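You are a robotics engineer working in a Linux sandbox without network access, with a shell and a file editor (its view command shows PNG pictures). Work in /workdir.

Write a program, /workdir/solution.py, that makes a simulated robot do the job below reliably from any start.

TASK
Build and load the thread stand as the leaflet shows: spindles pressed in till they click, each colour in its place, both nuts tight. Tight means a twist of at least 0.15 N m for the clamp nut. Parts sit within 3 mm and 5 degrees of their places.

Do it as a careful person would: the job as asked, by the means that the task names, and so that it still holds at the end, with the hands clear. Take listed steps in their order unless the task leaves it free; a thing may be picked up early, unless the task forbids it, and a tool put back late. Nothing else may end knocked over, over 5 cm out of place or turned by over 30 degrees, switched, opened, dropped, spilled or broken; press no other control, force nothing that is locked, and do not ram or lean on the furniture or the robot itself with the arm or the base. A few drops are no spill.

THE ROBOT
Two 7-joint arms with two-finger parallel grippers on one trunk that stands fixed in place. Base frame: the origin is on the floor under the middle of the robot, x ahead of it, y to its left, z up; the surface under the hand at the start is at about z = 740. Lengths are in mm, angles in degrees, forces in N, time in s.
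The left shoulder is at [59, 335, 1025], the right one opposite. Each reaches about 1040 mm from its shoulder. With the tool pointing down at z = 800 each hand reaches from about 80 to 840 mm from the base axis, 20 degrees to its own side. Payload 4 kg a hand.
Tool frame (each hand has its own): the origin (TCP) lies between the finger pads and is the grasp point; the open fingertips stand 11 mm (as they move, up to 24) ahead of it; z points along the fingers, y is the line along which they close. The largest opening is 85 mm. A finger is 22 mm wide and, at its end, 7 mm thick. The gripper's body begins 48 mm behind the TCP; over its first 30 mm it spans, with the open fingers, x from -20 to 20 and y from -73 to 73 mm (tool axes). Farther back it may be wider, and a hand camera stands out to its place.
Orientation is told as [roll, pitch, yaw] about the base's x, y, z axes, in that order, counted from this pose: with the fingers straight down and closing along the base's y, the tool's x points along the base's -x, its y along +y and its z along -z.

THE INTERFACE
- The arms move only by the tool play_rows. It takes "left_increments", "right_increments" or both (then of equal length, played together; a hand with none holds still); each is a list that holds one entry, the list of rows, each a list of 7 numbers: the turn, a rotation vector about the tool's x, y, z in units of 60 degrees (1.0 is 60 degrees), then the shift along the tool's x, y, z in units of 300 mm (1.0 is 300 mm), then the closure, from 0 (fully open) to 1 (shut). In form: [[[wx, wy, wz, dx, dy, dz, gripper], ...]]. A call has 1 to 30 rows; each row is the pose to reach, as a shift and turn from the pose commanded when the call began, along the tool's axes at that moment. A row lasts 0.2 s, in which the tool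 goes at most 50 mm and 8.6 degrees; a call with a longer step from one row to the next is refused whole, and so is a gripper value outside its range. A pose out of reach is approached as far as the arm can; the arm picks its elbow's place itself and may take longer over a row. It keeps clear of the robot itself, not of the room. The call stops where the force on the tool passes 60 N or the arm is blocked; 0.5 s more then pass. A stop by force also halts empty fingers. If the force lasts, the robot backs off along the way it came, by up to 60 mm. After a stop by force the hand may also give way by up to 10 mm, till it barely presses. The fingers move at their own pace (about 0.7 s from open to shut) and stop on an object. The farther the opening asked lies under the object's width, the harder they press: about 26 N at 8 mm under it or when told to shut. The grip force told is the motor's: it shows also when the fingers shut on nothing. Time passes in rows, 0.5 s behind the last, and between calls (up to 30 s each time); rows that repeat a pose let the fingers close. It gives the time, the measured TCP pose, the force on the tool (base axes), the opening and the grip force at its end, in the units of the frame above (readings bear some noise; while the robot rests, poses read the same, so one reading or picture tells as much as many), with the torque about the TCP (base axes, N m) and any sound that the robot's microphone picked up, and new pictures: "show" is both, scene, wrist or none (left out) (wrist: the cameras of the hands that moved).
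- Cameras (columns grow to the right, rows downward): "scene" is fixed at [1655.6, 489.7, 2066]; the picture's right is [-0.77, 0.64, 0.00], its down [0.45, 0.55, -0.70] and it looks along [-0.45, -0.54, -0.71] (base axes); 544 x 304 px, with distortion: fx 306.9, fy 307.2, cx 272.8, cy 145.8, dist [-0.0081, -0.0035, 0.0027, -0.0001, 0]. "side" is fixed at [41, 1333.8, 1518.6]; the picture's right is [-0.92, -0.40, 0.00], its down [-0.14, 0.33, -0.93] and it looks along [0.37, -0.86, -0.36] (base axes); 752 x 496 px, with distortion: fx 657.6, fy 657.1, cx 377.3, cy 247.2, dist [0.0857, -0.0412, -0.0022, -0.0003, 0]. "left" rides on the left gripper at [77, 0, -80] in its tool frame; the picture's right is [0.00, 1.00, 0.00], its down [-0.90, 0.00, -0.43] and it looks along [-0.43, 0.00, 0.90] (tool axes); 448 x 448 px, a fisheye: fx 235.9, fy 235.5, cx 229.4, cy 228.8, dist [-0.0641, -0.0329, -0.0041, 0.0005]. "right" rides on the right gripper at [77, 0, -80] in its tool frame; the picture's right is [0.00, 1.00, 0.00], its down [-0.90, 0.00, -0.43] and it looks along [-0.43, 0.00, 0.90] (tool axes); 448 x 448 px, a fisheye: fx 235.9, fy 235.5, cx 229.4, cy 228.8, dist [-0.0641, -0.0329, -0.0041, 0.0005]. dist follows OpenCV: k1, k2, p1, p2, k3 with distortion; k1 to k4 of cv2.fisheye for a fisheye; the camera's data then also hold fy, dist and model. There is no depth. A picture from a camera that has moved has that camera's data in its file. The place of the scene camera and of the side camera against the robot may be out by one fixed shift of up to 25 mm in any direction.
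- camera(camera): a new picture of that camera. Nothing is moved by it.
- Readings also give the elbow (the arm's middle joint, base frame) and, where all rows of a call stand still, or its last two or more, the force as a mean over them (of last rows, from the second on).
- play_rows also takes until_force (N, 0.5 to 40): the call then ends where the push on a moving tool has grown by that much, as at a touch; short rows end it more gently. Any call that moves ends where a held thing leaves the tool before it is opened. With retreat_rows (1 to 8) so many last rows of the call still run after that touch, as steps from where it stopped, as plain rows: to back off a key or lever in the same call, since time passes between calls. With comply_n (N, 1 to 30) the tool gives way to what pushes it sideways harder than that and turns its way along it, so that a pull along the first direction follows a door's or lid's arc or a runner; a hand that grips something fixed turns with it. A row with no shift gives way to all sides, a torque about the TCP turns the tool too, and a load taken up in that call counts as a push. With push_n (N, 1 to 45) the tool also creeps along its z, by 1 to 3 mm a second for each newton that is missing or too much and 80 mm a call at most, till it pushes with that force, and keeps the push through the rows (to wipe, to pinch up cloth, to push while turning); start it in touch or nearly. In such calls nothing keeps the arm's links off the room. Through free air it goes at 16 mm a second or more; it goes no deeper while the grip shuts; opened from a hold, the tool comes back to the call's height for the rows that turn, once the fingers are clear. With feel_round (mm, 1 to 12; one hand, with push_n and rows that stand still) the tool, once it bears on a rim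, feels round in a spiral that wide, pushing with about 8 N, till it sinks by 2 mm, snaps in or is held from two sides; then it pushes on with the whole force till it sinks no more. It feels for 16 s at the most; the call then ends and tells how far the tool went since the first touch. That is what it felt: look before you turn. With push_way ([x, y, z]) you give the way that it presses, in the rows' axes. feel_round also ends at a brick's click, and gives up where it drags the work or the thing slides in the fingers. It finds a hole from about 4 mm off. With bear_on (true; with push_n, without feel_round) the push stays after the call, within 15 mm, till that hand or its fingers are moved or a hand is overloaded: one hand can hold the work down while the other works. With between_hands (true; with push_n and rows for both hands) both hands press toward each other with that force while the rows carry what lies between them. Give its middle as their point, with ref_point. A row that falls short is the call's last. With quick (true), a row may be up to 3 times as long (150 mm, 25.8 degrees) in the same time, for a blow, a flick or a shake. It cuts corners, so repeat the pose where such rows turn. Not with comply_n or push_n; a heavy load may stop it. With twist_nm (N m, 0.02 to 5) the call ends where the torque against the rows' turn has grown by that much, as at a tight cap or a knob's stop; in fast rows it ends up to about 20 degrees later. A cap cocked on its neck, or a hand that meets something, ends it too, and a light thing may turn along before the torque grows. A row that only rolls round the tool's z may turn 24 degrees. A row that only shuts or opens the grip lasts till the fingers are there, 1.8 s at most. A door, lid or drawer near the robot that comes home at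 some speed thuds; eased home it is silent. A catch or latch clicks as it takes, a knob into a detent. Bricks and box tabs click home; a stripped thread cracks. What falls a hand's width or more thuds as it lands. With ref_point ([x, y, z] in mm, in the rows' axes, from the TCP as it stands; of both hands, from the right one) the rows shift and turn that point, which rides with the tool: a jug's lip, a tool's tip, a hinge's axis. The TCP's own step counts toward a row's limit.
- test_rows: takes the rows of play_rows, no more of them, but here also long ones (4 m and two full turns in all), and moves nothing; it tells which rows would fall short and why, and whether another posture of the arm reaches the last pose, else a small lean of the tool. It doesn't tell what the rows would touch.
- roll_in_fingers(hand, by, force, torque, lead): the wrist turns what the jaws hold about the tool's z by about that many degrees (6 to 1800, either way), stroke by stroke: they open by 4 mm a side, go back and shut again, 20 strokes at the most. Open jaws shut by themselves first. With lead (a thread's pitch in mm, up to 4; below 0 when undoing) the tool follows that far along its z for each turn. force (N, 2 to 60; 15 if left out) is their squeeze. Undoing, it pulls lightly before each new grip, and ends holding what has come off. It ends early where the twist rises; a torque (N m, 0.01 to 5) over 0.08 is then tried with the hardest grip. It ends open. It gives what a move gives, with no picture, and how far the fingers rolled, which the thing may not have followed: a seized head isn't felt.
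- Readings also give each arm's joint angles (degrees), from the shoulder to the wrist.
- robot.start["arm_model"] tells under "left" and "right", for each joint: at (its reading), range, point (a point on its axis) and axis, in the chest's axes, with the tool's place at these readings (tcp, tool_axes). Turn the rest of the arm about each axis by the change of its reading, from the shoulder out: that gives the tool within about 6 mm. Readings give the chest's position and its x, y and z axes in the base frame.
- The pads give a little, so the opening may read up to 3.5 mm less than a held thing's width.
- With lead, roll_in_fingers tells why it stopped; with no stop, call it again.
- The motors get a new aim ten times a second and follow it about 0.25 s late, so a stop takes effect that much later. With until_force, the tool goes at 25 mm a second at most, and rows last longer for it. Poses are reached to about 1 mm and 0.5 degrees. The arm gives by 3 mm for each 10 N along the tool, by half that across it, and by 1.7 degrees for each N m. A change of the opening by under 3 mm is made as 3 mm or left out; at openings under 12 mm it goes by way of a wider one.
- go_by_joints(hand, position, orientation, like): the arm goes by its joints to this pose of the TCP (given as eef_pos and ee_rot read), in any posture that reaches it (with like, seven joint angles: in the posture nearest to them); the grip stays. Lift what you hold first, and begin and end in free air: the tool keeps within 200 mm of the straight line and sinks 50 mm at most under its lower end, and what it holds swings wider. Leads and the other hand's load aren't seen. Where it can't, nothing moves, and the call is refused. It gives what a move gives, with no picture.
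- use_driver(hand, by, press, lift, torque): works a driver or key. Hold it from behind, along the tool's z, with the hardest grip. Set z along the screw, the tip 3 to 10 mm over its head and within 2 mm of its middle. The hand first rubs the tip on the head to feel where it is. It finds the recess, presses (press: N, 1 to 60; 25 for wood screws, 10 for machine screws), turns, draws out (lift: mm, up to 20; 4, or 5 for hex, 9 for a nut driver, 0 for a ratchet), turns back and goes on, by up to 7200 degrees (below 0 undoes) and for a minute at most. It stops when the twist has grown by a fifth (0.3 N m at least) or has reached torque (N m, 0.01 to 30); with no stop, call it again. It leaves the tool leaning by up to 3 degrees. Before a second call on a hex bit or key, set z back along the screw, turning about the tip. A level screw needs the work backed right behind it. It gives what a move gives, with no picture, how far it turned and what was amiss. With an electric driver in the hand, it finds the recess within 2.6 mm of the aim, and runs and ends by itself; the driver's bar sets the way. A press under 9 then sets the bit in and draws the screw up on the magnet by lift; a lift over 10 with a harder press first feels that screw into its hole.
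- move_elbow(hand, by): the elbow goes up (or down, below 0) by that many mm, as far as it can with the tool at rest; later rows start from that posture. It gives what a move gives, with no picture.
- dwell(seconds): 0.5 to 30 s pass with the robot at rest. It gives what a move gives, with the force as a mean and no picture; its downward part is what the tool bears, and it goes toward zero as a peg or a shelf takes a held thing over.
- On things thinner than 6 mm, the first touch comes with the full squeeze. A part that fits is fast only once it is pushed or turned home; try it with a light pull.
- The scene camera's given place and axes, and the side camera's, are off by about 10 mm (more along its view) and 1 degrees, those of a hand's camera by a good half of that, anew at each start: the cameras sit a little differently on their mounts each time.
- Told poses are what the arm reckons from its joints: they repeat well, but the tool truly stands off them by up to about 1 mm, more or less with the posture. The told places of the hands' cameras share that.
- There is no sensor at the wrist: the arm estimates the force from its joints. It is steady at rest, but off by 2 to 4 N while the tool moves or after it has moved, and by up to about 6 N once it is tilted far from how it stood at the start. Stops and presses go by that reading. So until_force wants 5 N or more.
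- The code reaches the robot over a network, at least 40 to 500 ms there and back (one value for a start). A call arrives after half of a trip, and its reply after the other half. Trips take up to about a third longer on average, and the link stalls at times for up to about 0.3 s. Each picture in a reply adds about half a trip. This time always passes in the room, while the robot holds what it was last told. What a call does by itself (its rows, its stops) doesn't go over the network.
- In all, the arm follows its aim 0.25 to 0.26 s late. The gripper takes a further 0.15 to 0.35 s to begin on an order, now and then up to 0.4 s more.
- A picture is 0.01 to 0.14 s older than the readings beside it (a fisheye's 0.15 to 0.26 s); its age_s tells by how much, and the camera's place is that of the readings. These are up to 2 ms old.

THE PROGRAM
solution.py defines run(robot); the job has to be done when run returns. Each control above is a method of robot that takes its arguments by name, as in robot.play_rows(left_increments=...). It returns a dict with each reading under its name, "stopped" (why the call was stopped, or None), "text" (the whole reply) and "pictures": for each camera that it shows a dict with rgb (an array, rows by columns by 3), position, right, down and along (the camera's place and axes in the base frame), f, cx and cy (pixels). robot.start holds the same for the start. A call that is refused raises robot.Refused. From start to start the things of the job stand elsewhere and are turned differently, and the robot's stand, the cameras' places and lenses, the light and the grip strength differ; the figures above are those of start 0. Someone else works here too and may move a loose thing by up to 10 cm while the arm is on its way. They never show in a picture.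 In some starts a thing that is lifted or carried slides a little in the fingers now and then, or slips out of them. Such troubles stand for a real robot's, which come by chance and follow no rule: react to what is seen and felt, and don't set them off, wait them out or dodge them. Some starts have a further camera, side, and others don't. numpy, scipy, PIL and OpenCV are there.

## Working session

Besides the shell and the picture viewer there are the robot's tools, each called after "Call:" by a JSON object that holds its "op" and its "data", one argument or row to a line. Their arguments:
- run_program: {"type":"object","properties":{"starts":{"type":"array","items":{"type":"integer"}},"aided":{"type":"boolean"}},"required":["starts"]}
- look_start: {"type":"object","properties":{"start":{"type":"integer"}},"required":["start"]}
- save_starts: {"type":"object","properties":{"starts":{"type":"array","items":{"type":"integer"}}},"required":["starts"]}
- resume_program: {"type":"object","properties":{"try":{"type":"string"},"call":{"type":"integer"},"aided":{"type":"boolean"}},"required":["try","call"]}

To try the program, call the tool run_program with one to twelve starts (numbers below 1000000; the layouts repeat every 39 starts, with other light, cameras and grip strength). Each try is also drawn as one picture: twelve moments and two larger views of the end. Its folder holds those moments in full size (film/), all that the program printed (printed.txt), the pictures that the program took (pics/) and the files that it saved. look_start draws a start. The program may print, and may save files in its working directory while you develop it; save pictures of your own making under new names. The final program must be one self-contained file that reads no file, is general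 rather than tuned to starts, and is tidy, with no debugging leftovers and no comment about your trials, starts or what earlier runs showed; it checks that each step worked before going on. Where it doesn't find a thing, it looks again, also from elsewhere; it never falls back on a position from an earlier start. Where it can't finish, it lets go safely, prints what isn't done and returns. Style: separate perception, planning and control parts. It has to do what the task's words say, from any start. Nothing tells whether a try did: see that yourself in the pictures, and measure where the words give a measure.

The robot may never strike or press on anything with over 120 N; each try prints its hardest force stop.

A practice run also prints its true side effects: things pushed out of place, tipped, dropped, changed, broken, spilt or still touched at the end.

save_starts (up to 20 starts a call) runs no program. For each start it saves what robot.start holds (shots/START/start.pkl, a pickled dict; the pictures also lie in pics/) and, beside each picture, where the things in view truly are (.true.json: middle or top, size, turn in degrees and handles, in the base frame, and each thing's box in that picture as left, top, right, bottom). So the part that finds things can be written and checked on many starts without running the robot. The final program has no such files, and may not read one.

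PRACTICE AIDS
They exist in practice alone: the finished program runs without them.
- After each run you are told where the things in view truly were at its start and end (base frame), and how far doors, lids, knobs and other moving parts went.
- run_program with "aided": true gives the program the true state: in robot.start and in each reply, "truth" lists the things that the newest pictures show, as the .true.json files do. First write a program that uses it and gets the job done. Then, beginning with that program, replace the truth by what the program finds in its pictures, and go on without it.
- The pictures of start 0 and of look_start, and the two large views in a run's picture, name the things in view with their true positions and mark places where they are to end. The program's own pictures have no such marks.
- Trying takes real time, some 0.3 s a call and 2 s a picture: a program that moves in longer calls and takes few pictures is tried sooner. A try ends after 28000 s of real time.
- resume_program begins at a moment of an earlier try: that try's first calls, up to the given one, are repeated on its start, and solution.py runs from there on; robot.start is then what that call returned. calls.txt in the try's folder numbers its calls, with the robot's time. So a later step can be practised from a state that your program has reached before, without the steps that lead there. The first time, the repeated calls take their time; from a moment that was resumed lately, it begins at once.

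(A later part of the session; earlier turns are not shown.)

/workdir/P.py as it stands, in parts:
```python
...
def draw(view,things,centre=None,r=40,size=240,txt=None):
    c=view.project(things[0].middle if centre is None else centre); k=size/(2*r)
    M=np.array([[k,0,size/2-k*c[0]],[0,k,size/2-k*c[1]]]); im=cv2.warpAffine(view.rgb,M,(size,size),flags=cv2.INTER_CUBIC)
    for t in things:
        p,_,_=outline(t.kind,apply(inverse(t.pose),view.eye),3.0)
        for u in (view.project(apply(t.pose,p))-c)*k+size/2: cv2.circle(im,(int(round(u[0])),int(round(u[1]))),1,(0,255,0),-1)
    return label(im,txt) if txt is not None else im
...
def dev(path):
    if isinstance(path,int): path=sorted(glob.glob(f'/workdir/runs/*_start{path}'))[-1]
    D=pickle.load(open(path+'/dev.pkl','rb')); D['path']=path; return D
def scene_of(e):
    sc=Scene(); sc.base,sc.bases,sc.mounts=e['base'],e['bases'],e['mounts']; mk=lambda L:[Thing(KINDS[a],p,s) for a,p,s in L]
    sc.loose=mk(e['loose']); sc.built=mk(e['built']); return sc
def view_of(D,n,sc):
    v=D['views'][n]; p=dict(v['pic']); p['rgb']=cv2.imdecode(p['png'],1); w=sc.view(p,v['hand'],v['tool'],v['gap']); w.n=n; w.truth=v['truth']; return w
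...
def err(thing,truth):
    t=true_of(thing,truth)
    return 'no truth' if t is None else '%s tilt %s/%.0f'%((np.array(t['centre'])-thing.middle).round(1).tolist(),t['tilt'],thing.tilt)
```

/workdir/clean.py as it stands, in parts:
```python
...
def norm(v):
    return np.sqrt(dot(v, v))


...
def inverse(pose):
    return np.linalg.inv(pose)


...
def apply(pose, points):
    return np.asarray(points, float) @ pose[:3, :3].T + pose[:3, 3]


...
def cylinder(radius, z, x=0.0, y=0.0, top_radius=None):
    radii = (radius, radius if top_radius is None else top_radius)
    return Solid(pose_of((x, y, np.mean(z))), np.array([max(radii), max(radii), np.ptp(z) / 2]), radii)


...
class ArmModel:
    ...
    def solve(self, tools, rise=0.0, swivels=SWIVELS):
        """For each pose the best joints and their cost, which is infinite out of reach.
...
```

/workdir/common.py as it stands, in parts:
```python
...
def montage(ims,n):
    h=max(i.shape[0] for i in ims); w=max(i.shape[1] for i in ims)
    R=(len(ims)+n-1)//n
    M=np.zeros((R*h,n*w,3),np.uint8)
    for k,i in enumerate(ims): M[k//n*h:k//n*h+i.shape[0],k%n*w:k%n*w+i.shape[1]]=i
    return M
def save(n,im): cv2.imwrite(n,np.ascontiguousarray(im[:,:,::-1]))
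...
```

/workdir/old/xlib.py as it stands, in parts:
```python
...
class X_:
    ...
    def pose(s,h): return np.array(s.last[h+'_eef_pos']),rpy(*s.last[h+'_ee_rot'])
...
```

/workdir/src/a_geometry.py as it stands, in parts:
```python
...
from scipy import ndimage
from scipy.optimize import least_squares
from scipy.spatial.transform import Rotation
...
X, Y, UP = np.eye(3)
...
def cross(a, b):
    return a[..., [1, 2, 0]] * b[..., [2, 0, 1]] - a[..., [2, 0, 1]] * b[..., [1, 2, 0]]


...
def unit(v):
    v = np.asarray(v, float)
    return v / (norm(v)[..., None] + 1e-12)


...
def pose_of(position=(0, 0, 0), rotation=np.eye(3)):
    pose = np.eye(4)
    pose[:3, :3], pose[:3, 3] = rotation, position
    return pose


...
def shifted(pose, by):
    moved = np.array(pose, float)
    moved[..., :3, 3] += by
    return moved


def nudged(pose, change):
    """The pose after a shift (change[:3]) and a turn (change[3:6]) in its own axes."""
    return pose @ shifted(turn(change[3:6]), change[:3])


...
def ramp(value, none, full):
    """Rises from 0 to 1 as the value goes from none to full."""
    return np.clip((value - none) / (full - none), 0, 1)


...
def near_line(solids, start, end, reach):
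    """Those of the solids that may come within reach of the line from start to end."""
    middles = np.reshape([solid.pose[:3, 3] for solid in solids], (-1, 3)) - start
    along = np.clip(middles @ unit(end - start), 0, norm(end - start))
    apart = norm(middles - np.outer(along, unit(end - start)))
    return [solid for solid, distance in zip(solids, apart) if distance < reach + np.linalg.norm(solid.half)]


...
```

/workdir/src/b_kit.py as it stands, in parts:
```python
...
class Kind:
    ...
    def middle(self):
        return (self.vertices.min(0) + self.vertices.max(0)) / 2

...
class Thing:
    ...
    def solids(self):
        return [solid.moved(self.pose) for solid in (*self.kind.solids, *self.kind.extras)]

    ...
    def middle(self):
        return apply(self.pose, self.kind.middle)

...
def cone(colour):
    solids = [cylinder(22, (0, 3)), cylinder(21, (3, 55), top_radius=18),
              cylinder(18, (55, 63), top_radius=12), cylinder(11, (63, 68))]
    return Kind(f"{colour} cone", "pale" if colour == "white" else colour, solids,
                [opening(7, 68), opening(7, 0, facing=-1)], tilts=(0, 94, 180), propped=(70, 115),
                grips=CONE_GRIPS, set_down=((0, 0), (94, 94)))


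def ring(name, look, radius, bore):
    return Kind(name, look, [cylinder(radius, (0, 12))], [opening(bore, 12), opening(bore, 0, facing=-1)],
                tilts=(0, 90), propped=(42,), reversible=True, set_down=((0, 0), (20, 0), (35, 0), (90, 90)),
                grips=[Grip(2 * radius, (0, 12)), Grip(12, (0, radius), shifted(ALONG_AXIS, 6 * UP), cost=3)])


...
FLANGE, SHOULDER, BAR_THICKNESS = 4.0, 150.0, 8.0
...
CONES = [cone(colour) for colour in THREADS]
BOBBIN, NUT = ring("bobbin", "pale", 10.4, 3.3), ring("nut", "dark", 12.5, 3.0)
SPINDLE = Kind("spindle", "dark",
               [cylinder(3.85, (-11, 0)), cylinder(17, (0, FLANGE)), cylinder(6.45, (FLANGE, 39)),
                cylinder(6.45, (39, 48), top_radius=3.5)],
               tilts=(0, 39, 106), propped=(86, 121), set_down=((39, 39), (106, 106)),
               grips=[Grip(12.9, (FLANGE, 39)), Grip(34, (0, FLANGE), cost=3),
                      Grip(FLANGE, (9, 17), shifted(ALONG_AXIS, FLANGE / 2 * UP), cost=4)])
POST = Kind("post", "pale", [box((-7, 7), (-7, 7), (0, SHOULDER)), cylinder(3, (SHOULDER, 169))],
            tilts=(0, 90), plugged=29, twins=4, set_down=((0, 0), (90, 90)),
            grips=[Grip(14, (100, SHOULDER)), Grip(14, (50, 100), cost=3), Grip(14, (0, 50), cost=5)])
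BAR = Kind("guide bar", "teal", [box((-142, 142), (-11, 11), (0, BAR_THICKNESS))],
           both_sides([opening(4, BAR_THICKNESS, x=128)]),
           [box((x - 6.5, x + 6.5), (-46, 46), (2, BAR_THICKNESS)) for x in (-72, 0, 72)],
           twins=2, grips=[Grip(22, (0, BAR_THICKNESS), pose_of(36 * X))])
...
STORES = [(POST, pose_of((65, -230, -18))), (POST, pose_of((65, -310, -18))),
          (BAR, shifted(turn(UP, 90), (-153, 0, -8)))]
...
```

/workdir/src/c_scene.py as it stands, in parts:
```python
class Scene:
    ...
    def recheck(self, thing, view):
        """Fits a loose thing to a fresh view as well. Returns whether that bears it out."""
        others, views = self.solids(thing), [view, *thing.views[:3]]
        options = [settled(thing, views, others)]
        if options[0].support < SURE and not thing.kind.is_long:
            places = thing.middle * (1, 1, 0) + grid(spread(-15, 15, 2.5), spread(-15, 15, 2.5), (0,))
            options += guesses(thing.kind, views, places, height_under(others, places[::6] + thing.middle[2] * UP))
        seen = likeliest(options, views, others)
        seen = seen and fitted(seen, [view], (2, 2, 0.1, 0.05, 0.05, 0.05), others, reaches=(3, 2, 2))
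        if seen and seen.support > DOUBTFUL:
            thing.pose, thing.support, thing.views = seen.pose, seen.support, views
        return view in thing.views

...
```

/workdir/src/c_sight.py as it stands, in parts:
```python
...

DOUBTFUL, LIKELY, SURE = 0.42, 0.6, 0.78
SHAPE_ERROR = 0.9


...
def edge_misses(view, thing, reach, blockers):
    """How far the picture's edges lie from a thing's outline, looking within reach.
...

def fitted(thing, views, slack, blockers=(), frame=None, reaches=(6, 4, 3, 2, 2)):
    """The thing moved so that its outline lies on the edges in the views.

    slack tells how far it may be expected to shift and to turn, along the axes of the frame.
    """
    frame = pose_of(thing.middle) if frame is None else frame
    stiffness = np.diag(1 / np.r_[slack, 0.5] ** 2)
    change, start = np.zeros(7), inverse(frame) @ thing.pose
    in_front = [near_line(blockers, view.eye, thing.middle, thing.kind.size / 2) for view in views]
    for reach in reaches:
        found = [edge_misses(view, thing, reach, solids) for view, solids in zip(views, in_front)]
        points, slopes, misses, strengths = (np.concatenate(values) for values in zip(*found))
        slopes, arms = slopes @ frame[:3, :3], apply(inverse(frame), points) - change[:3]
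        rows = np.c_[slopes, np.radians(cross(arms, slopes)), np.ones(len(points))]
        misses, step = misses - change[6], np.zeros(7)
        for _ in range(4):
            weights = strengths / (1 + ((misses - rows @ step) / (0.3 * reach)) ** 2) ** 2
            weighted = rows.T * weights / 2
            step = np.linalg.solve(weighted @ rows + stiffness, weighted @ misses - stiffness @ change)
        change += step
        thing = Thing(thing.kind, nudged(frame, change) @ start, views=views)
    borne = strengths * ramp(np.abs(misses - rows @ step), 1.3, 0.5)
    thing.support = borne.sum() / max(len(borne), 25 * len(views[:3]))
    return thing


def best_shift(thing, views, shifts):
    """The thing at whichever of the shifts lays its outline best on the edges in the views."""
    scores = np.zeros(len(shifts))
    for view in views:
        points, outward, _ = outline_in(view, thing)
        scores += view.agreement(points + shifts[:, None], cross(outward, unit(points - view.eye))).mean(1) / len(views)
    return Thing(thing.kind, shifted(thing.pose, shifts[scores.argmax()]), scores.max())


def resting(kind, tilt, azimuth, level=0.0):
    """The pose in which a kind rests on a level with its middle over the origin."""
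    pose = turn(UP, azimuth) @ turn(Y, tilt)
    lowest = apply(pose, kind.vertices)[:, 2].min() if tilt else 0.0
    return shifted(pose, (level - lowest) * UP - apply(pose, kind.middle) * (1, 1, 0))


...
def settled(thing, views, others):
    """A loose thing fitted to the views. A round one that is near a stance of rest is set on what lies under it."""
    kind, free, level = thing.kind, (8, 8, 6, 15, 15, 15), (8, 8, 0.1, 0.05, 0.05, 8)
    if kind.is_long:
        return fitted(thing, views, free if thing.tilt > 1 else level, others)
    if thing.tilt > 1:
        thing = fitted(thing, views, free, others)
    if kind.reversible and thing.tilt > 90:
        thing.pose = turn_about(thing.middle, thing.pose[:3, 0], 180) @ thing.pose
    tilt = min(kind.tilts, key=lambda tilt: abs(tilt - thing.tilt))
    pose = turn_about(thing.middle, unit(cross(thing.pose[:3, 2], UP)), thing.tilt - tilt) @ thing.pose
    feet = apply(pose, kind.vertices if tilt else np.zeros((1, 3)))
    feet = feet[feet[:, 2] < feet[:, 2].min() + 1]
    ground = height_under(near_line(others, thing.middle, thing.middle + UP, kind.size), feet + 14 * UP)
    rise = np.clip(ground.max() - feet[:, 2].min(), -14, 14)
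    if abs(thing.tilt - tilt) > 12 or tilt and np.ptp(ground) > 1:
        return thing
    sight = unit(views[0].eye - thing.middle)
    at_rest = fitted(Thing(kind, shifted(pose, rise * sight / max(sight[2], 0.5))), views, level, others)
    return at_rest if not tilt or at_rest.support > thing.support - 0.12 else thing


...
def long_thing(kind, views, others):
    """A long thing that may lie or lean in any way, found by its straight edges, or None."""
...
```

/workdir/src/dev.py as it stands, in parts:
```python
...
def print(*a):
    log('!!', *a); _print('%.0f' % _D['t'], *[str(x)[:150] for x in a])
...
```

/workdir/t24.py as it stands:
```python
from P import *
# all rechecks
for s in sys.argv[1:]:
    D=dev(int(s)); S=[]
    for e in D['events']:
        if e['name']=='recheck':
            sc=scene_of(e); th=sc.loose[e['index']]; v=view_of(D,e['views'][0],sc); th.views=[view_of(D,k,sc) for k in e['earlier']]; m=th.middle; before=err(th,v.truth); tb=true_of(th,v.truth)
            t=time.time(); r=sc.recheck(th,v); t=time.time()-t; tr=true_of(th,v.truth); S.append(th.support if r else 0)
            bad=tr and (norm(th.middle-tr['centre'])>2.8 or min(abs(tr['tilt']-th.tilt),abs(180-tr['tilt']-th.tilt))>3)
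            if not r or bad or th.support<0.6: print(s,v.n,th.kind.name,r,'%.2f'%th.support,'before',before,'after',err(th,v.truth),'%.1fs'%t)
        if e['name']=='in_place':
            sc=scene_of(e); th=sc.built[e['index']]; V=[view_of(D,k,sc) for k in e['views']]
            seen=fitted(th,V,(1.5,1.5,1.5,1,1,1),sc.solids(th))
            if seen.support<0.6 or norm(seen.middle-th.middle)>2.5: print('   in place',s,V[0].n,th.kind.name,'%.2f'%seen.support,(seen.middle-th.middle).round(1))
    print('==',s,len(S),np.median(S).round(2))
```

View /workdir/v/a.png

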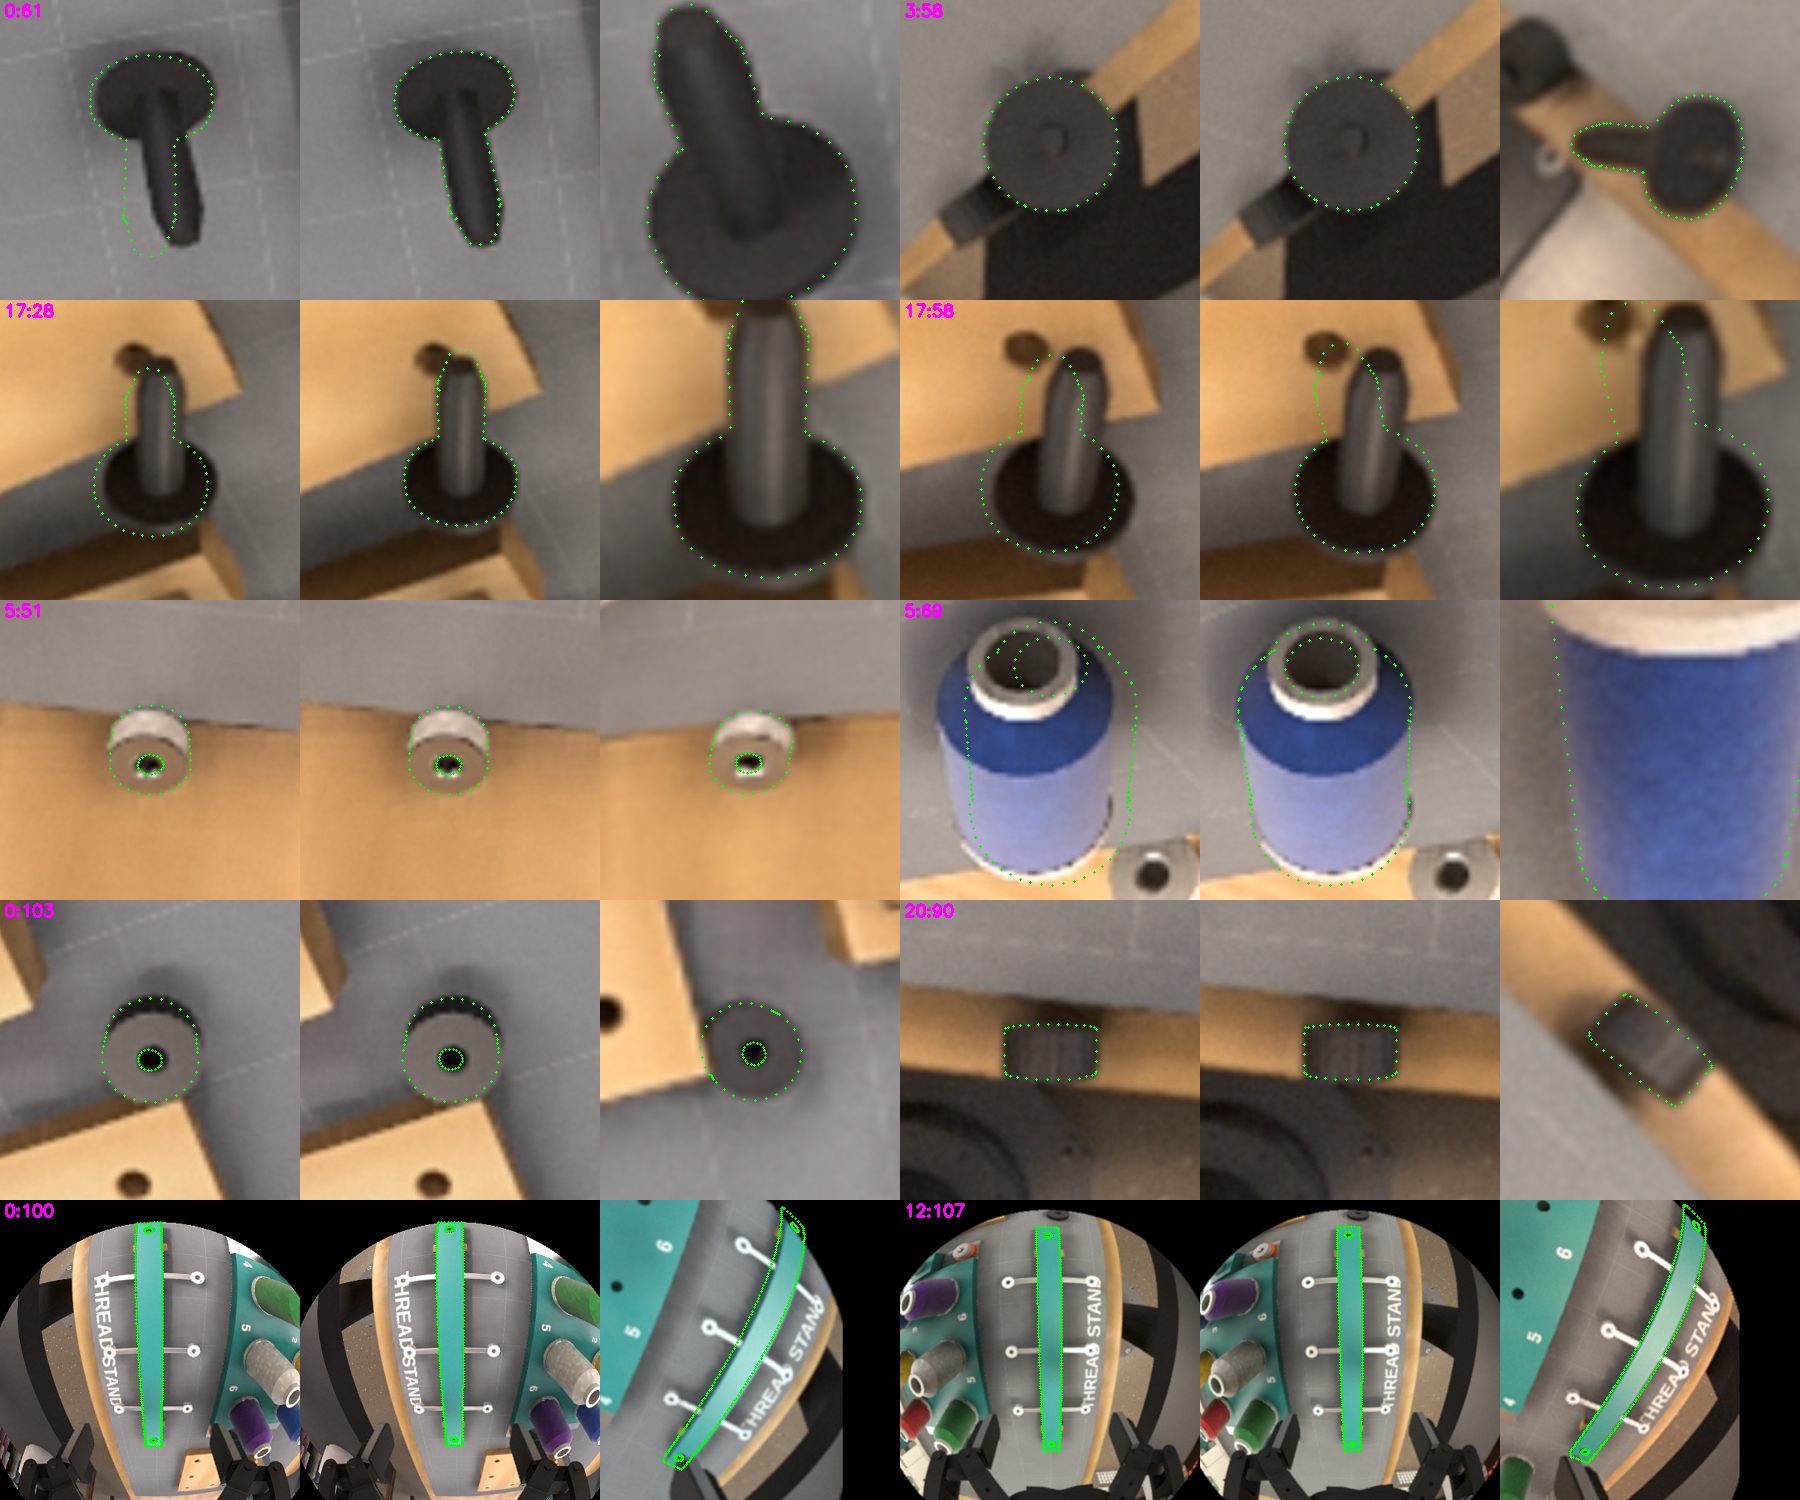

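```bash
cd /workdir; export OMP_NUM_THREADS=1; cat > t25.py <<'E'
from P import *
from collections import defaultdict
# outline residuals (mm, outward) by part of the kind, in close views at the true height
R=defaultdict(list); Z=defaultdict(list)
for s in (0,3,5,6,9,12,20):
    D=dev(s)
    for e in D['events']:
        if e['name']=='recheck':
            sc=scene_of(e); th=sc.loose[e['index']]; v=view_of(D,e['views'][0],sc)
            if th.kind.is_long or min(abs(th.tilt-t) for t in th.kind.tilts)>.1: continue
            o=sc.solids(th); f=fitted(th,[v],(8,8,.1,.05,.05,8),o); f=fitted(f,[v],(8,8,.1,.05,.05,8),o)
            if f.support<.7: continue
            g=fitted(f,[v],(8,8,6,15,15,15),o); name=th.kind.name.split()[-1]; Z[name].append((g.middle-f.middle)[2])
            p,sl,m,st=edge_misses(v,f,2,o); l=apply(inverse(f.pose),p); mm=m/norm(sl)
            for q,a,w in zip(l,mm,st):
                if w>.7: R[name,int(round(q[2]/3)*3),int(round(norm(q[:2])))].append(a)
for k in sorted(R):
    if len(R[k])>25: print(k,len(R[k]),np.median(R[k]).round(2),end=' | ')
print()
for k in Z: print(k,np.round(np.percentile(Z[k],[5,25,50,75,95]),1))
E
timeout 500 python3 t25.py
```

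```text
('bobbin', 0, 10) 95 -0.19 | ('bobbin', 12, 3) 120 0.11 | ('bobbin', 12, 10) 134 0.18 | ('cone', 0, 22) 1179 0.17 | ('cone', 3, 22) 520 0.46 | ('cone', 6, 21) 58 -0.03 | ('cone', 9, 21) 105 0.24 | ('cone', 12, 20) 68 0.5 | ('cone', 12, 21) 38 0.2 | ('cone', 15, 20) 109 0.47 | ('cone', 18, 20) 110 0.38 | ('cone', 21, 20) 112 0.46 | ('cone', 24, 20) 91 0.46 | ('cone', 27, 20) 98 0.46 | ('cone', 30, 19) 80 0.45 | ('cone', 30, 20) 32 0.44 | ('cone', 33, 19) 108 0.41 | ('cone', 36, 19) 120 0.34 | ('cone', 39, 19) 123 0.26 | ('cone', 42, 19) 124 0.19 | ('cone', 45, 19) 129 0.18 | ('cone', 48, 18) 129 0.13 | ('cone', 51, 18) 129 0.29 | ('cone', 54, 18) 2009 0.42 | ('cone', 69, 7) 879 0.14 | ('cone', 69, 11) 599 -0.25 | ('nut', 0, 12) 170 0.57 | ('nut', 12, 3) 147 0.32 | ('nut', 12, 12) 207 0.64 | ('spindle', -12, 4) 257 -0.49 | ('spindle', -9, 4) 86 0.02 | ('spindle', -6, 4) 45 0.2 | ('spindle', 0, 17) 1935 -0.16 | ('spindle', 3, 17) 2282 -0.23 | ('spindle', 9, 6) 40 0.14 | ('spindle', 12, 6) 91 0.1 | ('spindle', 15, 6) 156 0.07 | ('spindle', 18, 6) 197 0.03 | ('spindle', 21, 6) 204 0.02 | ('spindle', 24, 6) 220 0.02 | ('spindle', 27, 6) 217 0.0 | ('spindle', 30, 6) 230 0.02 | ('spindle', 33, 6) 201 0.0 | ('spindle', 36, 6) 229 -0.02 | ('spindle', 39, 6) 826 0.05 | ('spindle', 42, 5) 133 0.25 | ('spindle', 42, 6) 115 0.21 | ('spindle', 45, 4) 129 0.3 | ('spindle', 45, 5) 112 0.32 | ('spindle', 48, 3) 366 0.0 | ('spindle', 48, 4) 130 0.25 | 
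spindle [-2.1 -1.2 -0.7 -0.2  0.4]
bobbin [0.4 0.5 0.6 1.  1.2]
cone [-0.4  1.2  2.4  3.1  3.8]
nut [2.6 3.  3.8 4.3 4.4]
```

```bash
cd /workdir; export OMP_NUM_THREADS=1; python3 - <<'E'
p='src/b_kit.py'; s=open(p).read()
s=s.replace('''    solids = [cylinder(22, (0, 3)), cylinder(21, (3, 55), top_radius=18),
              cylinder(18, (55, 63), top_radius=12), cylinder(11, (63, 68))]''','''    solids = [cylinder(22.2, (0, 3)), cylinder(21.4, (3, 55), top_radius=18.3),
              cylinder(18.3, (55, 63), top_radius=12), cylinder(10.8, (63, 68))]''')
s=s.replace('ring("nut", "dark", 12.5, 3.0)','ring("nut", "dark", 13.0, 3.2)')
s=s.replace("[cylinder(3.85, (-11, 0)), cylinder(17, (0, FLANGE)),","[cylinder(3.85, (-10.6, 0)), cylinder(16.8, (0, FLANGE)),")
s=s.replace("cylinder(6.45, (39, 48), top_radius=3.5)","cylinder(6.45, (39, 48), top_radius=3.8)")
open(p,'w').write(s)
E
timeout 500 python3 t25.py | tail -4; python3 - <<'E'
from P import *
D=dev(0); e=[e for e in D['events'] if e['name']=='recheck' and e['views'][0]==61][0]
sc=scene_of(e); th=sc.loose[e['index']]; V=[view_of(D,k,sc) for k in (61,60)]; o=sc.solids(th)
print([v.eye for v in V],th.middle)
for VV in (V,V[:1],V[1:]):
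    f=fitted(th,VV,(8,8,6,15,15,15),o); f=fitted(f,VV,(8,8,6,15,15,15),o); print(f.support,err(f,V[0].truth))
    g=fitted(th,VV,(8,8,.1,.05,.05,8),o); g=fitted(g,VV,(8,8,.1,.05,.05,8),o); print('  ',g.support,err(g,V[0].truth))
    f=settled(th,VV,o); print('  ',f.support,err(f,V[0].truth))
for k in (SPINDLE,CONES[0]):
  for t in k.tilts:
    p=apply(resting(k,t,0),k.vertices); l=p[p[:,2]<1]; print(k.name,t,[ (round(x,1),round(z,2)) for x,y,z in l if abs(y)<.1])
E
```

```text
spindle [-1.3 -0.7 -0.2  0.3  0.9]
bobbin [0.4 0.5 0.6 1.  1.2]
cone [-1.7 -0.2  0.7  1.2  2.1]
nut [0.1 0.5 0.9 1.4 1.7]
[array([ 621.  , -185.86,  957.46]), array([ 643.64, -129.02,  949.93])] [ 634.71 -136.34  777.5 ]
0.9346214674531896 [-1.2, -0.8, 4.9] tilt 38/39
   0.3865361893409528 [-5.2, -0.4, -0.5] tilt 38/39
   0.9091763151653555 [-1.4, -0.6, 4.0] tilt 38/38
0.9914043291989053 [-0.7, 0.2, 0.0] tilt 38/38
   0.9957158723655476 [-0.7, 0.2, -0.5] tilt 38/39
   0.9921630940092254 [-0.7, 0.1, 0.1] tilt 38/39
0.9953051407269278 [-2.0, -0.7, -0.7] tilt 38/38
   0.9851713207440097 [-1.9, -0.8, -0.5] tilt 38/39
   0.5261556214605442 [-5.1, -0.2, 0.1] tilt 38/39
spindle 0 [(np.float64(3.8), np.float64(-10.6)), (np.float64(-3.8), np.float64(-10.6)), (np.float64(3.8), np.float64(0.0)), (np.float64(-3.8), np.float64(0.0)), (np.float64(16.8), np.float64(0.0)), (np.float64(-16.8), np.float64(0.0))]
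spindle 39 [(np.float64(-15.4), np.float64(0.0)), (np.float64(1.3), np.float64(0.09))]
spindle 106 [(np.float64(-18.8), np.float64(0.0)), (np.float64(17.7), np.float64(0.3)), (np.float64(17.7), np.float64(0.3)), (np.float64(27.1), np.float64(0.37))]
red cone 0 [(np.float64(22.2), np.float64(0.0)), (np.float64(-22.2), np.float64(0.0))]
red cone 94 [(np.float64(-35.5), np.float64(0.21)), (np.float64(-32.5), np.float64(0.0)), (np.float64(-32.4), np.float64(0.8)), (np.float64(19.7), np.float64(0.26)), (np.float64(19.7), np.float64(0.26))]
red cone 180 [(np.float64(-10.8), np.float64(0.0)), (np.float64(10.8), np.float64(0.0))]
```

```bash
cd /workdir; export OMP_NUM_THREADS=1; python3 - <<'E'
p='src/c_sight.py'; s=open(p).read()
a=s.index('def fitted('); b=s.index('def best_shift')
s=s[:a]+'''def fitted(thing, views, slack, blockers=(), frame=None, reaches=(6, 4, 3, 2, 2)):
    """The thing moved so that its outline lies on the edges in the views.

    slack tells how far it may be expected to shift and to turn, along the axes of the frame. The outline
    may also swell a little, and each view but the first may have the thing a little elsewhere.
    """
    frame = pose_of(thing.middle) if frame is None else frame
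    stiffness = np.diag(1 / np.r_[slack, 0.5, 0.01, 0.01, 0.01, [VIEW_ERROR] * 3 * (len(views) - 1)] ** 2)
    change, start, kind = np.zeros(len(stiffness)), inverse(frame) @ thing.pose, thing.kind
    in_front = [near_line(blockers, view.eye, thing.middle, kind.size / 2) for view in views]
    for reach in reaches:
        found = [edge_misses(view, Thing(kind, shifted(nudged(frame, change) @ start, offset)), reach, solids)
                 for view, offset, solids in zip(views, change[7:].reshape(-1, 3), in_front)]
        points, slopes, misses, strengths = (np.concatenate(values) for values in zip(*found))
        slopes, arms = slopes @ frame[:3, :3], apply(inverse(frame), points) - change[:3]
        by_view = block_diag(*(values[1] for values in found))
        rows = np.c_[slopes, np.radians(cross(arms, slopes)), np.ones(len(points)), by_view]
        misses, step = misses - change[6], np.zeros(len(change))
        for _ in range(4):
            weights = strengths / (1 + ((misses - rows @ step) / (0.3 * reach)) ** 2) ** 2
            weighted = rows.T * weights / 2
            step = np.linalg.solve(weighted @ rows + stiffness, weighted @ misses - stiffness @ change)
        change += step
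    borne = strengths * ramp(np.abs(misses - rows @ step), 1.3, 0.5)
    return Thing(kind, nudged(frame, change) @ start, borne.sum() / max(len(borne), 25 * len(views[:3])), views)


'''+s[b:]
s=s.replace("SHAPE_ERROR = 0.9\n","SHAPE_ERROR, VIEW_ERROR = 0.9, 0.6\n")
s=s.replace('''    sight = unit(views[0].eye - thing.middle)
    at_rest = fitted(Thing(kind, shifted(pose, rise * sight / max(sight[2], 0.5))), views, level, others)
''','''    at_rest = fitted(Thing(kind, shifted(pose, rise * UP)), views, level, others)
''')
open(p,'w').write(s)
p='src/a_geometry.py'; s=open(p).read()
s=s.replace("from scipy.optimize","from scipy.linalg import block_diag\nfrom scipy.optimize")
open(p,'w').write(s)
p='src/c_scene.py'; s=open(p).read()
s=s.replace('''        seen = seen and fitted(seen, [view], (2, 2, 0.1, 0.05, 0.05, 0.05), others, reaches=(3, 2, 2))
        if seen and seen.support > DOUBTFUL:
''','''        if seen and fitted(seen, [view], np.full(6, 0.3), others, reaches=(2,)).support > FAINT:
''')
open(p,'w').write(s)
p='src/c_sight.py'; s=open(p).read()
s=s.replace("DOUBTFUL, LIKELY, SURE = 0.42, 0.6, 0.78","FAINT, DOUBTFUL, LIKELY, SURE = 0.33, 0.45, 0.62, 0.8")
open(p,'w').write(s)
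E
sed -i 's/if not r or bad or th.support<0.6:/if not r or bad or th.support<0.65:/' t24.py
(timeout 500 python3 t24.py 0 3 5 6 9 > tmp/a.txt &  timeout 500 python3 t24.py 12 13 17 20 21 > tmp/b.txt; wait); cat tmp/a.txt tmp/b.txt | grep -v "^3 1[56]"
```

```text
0 85 green cone True 0.64 before [-0.5, 0.5, 0.1] tilt 0/0 after [-0.1, 1.0, 0.3] tilt 0/0 0.5s
0 100 guide bar True 0.69 before [-0.0, -0.7, -2.1] tilt 0/0 after [-1.7, -5.9, -2.1] tilt 0/0 0.4s
   in place 0 108 nut 0.59 [ 0.4 -0.7 -0.3]
== 0 27 0.87
3 71 red cone True 0.64 before [-1.6, 0.9, 0.1] tilt 0/0 after [-0.2, 0.6, -0.3] tilt 0/0 0.5s
3 80 green cone True 0.56 before [-0.4, 0.4, 0.1] tilt 0/0 after [0.1, 0.5, -0.2] tilt 0/0 0.5s
3 86 purple cone True 0.64 before [-0.2, 0.3, 0.2] tilt 0/0 after [-0.2, 0.2, -0.2] tilt 0/0 0.5s
3 102 post False 0.72 before [80.6, 1.2, -64.8] tilt 102/0 after [80.6, 1.2, -64.8] tilt 102/0 0.1s
== 3 30 0.88
5 51 bobbin True 0.73 before [-0.2, 0.4, -1.8] tilt 43/37 after [-0.5, 0.2, 1.5] tilt 43/33 0.4s
5 52 bobbin True 0.81 before [-0.5, 0.3, 1.8] tilt 43/32 after [-0.4, 0.4, 1.2] tilt 43/30 0.3s
5 73 blue cone True 0.85 before [2.2, 6.1, -0.9] tilt 94/94 after [2.1, 3.2, -1.3] tilt 94/94 0.2s
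== 5 23 0.85
6 99 guide bar True 0.95 before [-0.9, -7.8, -6.1] tilt 0/0 after [-0.2, -9.0, -6.1] tilt 0/0 0.2s
6 105 nut False 0.61 before no truth after no truth 0.2s
== 6 28 0.89
== 9 29 0.94
12 77 bobbin True 0.60 before [0.6, -0.7, -0.4] tilt 90/90 after [0.8, -1.1, -0.4] tilt 90/90 0.5s
   in place 12 103 post 0.59 [-0.  -0.2 -0. ]
12 107 guide bar True 0.52 before [1.5, 1.1, -2.2] tilt 0/0 after [1.7, 1.2, -2.2] tilt 0/0 0.4s
== 12 29 0.92
13 35 spindle False 0.90 before [21.2, 10.4, -7.0] tilt 106/83 after [21.2, 10.4, -7.0] tilt 106/83 0.2s
13 39 spindle False 0.95 before [95.1, 0.2, -0.4] tilt 106/106 after [95.1, 0.2, -0.4] tilt 106/106 0.5s
13 48 spindle False 0.79 before [-46.3, 39.0, -0.4] tilt 106/106 after [-46.3, 39.0, -0.4] tilt 106/106 0.5s
== 13 10 0.86
17 28 spindle True 0.82 before [-2.0, 3.7, 2.2] tilt 79/75 after [-1.4, 0.1, 4.0] tilt 79/75 0.1s
17 58 spindle True 0.86 before [-1.3, 5.0, 4.6] tilt 79/75 after [-2.0, 0.3, 3.5] tilt 79/80 0.3s
17 65 bobbin False 0.68 before [-37.4, 245.9, -11.9] tilt 90/57 after [-37.4, 245.9, -11.9] tilt 90/57 0.3s
17 69 bobbin True 0.51 before [-33.3, 238.0, -12.4] tilt 90/82 after [-33.3, 238.0, -12.3] tilt 90/90 0.4s
17 74 bobbin True 0.46 before [-34.9, 327.6, -13.2] tilt 90/80 after [-34.1, 328.2, -12.3] tilt 90/90 0.4s
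17 78 bobbin True 0.53 before [-33.2, 310.0, -12.4] tilt 90/90 after [-29.4, 317.9, -12.2] tilt 90/90 0.4s
17 83 bobbin True 0.48 before [-31.1, 301.2, -12.4] tilt 90/90 after [-30.7, 304.8, -12.3] tilt 90/90 0.4s
17 88 bobbin True 0.50 before [-33.2, 243.2, -12.4] tilt 90/90 after [-32.4, 238.1, -12.3] tilt 90/90 0.4s
17 92 bobbin False 0.58 before [-164.4, 163.1, -11.2] tilt 90/89 after [-164.4, 163.1, -11.2] tilt 90/89 0.3s
17 96 bobbin True 0.47 before [-37.0, 251.7, -11.9] tilt 90/46 after [-36.0, 251.5, -11.4] tilt 90/48 0.3s
17 100 bobbin False 0.54 before [-33.1, 307.9, -12.4] tilt 90/90 after [-33.1, 307.9, -12.4] tilt 90/90 0.4s
17 104 bobbin True 0.52 before [-33.5, 243.1, -12.4] tilt 90/90 after [-32.4, 242.9, -12.3] tilt 90/90 0.4s
== 17 23 0.8
20 65 green cone True 0.64 before [-0.6, 0.1, -0.8] tilt 94/94 after [-0.7, -0.2, -0.9] tilt 94/94 0.6s
20 74 post True 0.87 before [-1.3, -0.8, -1.0] tilt 0/0 after [-1.0, -2.7, -1.0] tilt 0/0 0.1s
20 80 guide bar True 0.79 before [-0.1, -0.6, -1.8] tilt 0/0 after [-1.5, -2.0, -1.7] tilt 0/0 0.4s
20 90 nut True 0.54 before no truth after no truth 0.4s
== 20 25 0.89
21 24 spindle False 0.95 before [-5.6, -45.0, -0.5] tilt 106/106 after [-5.6, -45.0, -0.5] tilt 106/106 0.5s
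== 21 2 0.4
```

```bash
cd /workdir; export OMP_NUM_THREADS=1; cat > t26.py <<'E'
from P import *
# long things: t26.py start:firstview[:kind]
ims=[]
for a in sys.argv[1:]:
    s,n,*k=a.split(':'); s,n=int(s),int(n); D=dev(s); e=[e for e in D['events'] if e['name']=='search' and e['views'][0]==n][-1]
    sc=scene_of(e); V=[view_of(D,k,sc) for k in e['views']]; kind=BAR if k else POST
    sc.loose=[t for t in sc.loose if t.kind is not BAR]+([] if k else [Thing(BAR,sc.base@STORES[2][1])])
    if n==1 and not k: sc.loose=[t for t in sc.loose if t.kind is not POST]
    t=time.time(); th=long_thing(kind,V,sc.solids()); T=sum((v.truth for v in V),[])
    print(a,len(V),'%.1fs'%(time.time()-t),th and (th.middle.round(),round(th.support,2),err(th,T),'roll',round(np.degrees(np.arcsin(np.abs(th.pose[2,:2]).min())))))
    if th: ims+=[draw(v,[th],r=110,size=300,txt=a) for v in (th.views*3)[:3]]
save('v/a.png',montage(ims,6))
E
python3 - <<'E'
from P import *
for s in (3,5): print([(e['views'][0],len(e['views']),e['kinds'][:1]) for e in dev(s)['events'] if e['name']=='search'])
E
timeout 550 python3 t26.py 3:91 3:103 5:89 3:1:bar 5:1:bar 0:1
```

```text
[(1, 20, ['guide bar']), (32, 3, ['spindle']), (49, 3, ['spindle']), (59, 3, ['spindle']), (92, 3, ['post']), (95, 3, ['post']), (103, 3, ['post']), (106, 12, ['post']), (118, 32, ['post'])]
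[(1, 20, ['guide bar']), (63, 3, ['blue cone']), (90, 3, ['post']), (93, 3, ['post']), (96, 3, ['post']), (99, 3, ['post']), (102, 3, ['post']), (105, 3, ['post']), (108, 3, ['post']), (111, 3, ['post']), (114, 3, ['post'])]Traceback (most recent call last):
  File "/workdir/t26.py", line 5, in <module>
    s,n,*k=a.split(':'); s,n=int(s),int(n); D=dev(s); e=[e for e in D['events'] if e['name']=='search' and e['views'][0]==n][-1]
                                                        ~~~~~~~~~~~~~~~~~~~~~~~~~~~~~~~~~~~~~~~~~~~~~~~~~~~~~~~~~~~~~~~~~~~~^^^^
IndexError: list index out of range
```

```bash
cd /workdir; export OMP_NUM_THREADS=1; timeout 550 python3 t26.py 3:92 3:103 3:106 5:90 5:99 3:1:bar 5:1:bar 0:1
```

```text
3:92 3 2.2s (array([504.,  97., 786.]), np.float64(0.84), '[-0.2, 1.0, -0.3] tilt 112/112', 'roll', 4)
3:103 3 1.6s (array([ 651., -375.,  776.]), np.float64(0.81), '[-0.1, -0.3, -4.3] tilt 102/102', 'roll', 14)
3:106 12 3.6s (array([ 652., -375.,  779.]), np.float64(0.7), '[-0.6, 0.5, -6.9] tilt 102/105', 'roll', 6)
5:90 3 2.0s (array([ 574., -287.,  765.]), np.float64(0.72), '[13.5, 10.6, -6.0] tilt 90/90', 'roll', 4)
5:99 3 2.0s (array([ 589., -277.,  760.]), np.float64(0.72), '[-0.9, 0.6, -1.5] tilt 90/90', 'roll', 7)
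3:1:bar 20 10.9s (array([351., -55., 768.]), np.float64(0.72), '[1.4, -10.5, -2.0] tilt 0/22', 'roll', 1)
5:1:bar 20 12.3s (array([ 350., -115.,  766.]), np.float64(0.83), '[1.8, 0.1, -0.5] tilt 0/21', 'roll', 0)
0:1 20 9.5s (array([203., 237., 797.]), np.float64(0.64), '[366.5, -531.8, 38.6] tilt 0/90', 'roll', 7)
```

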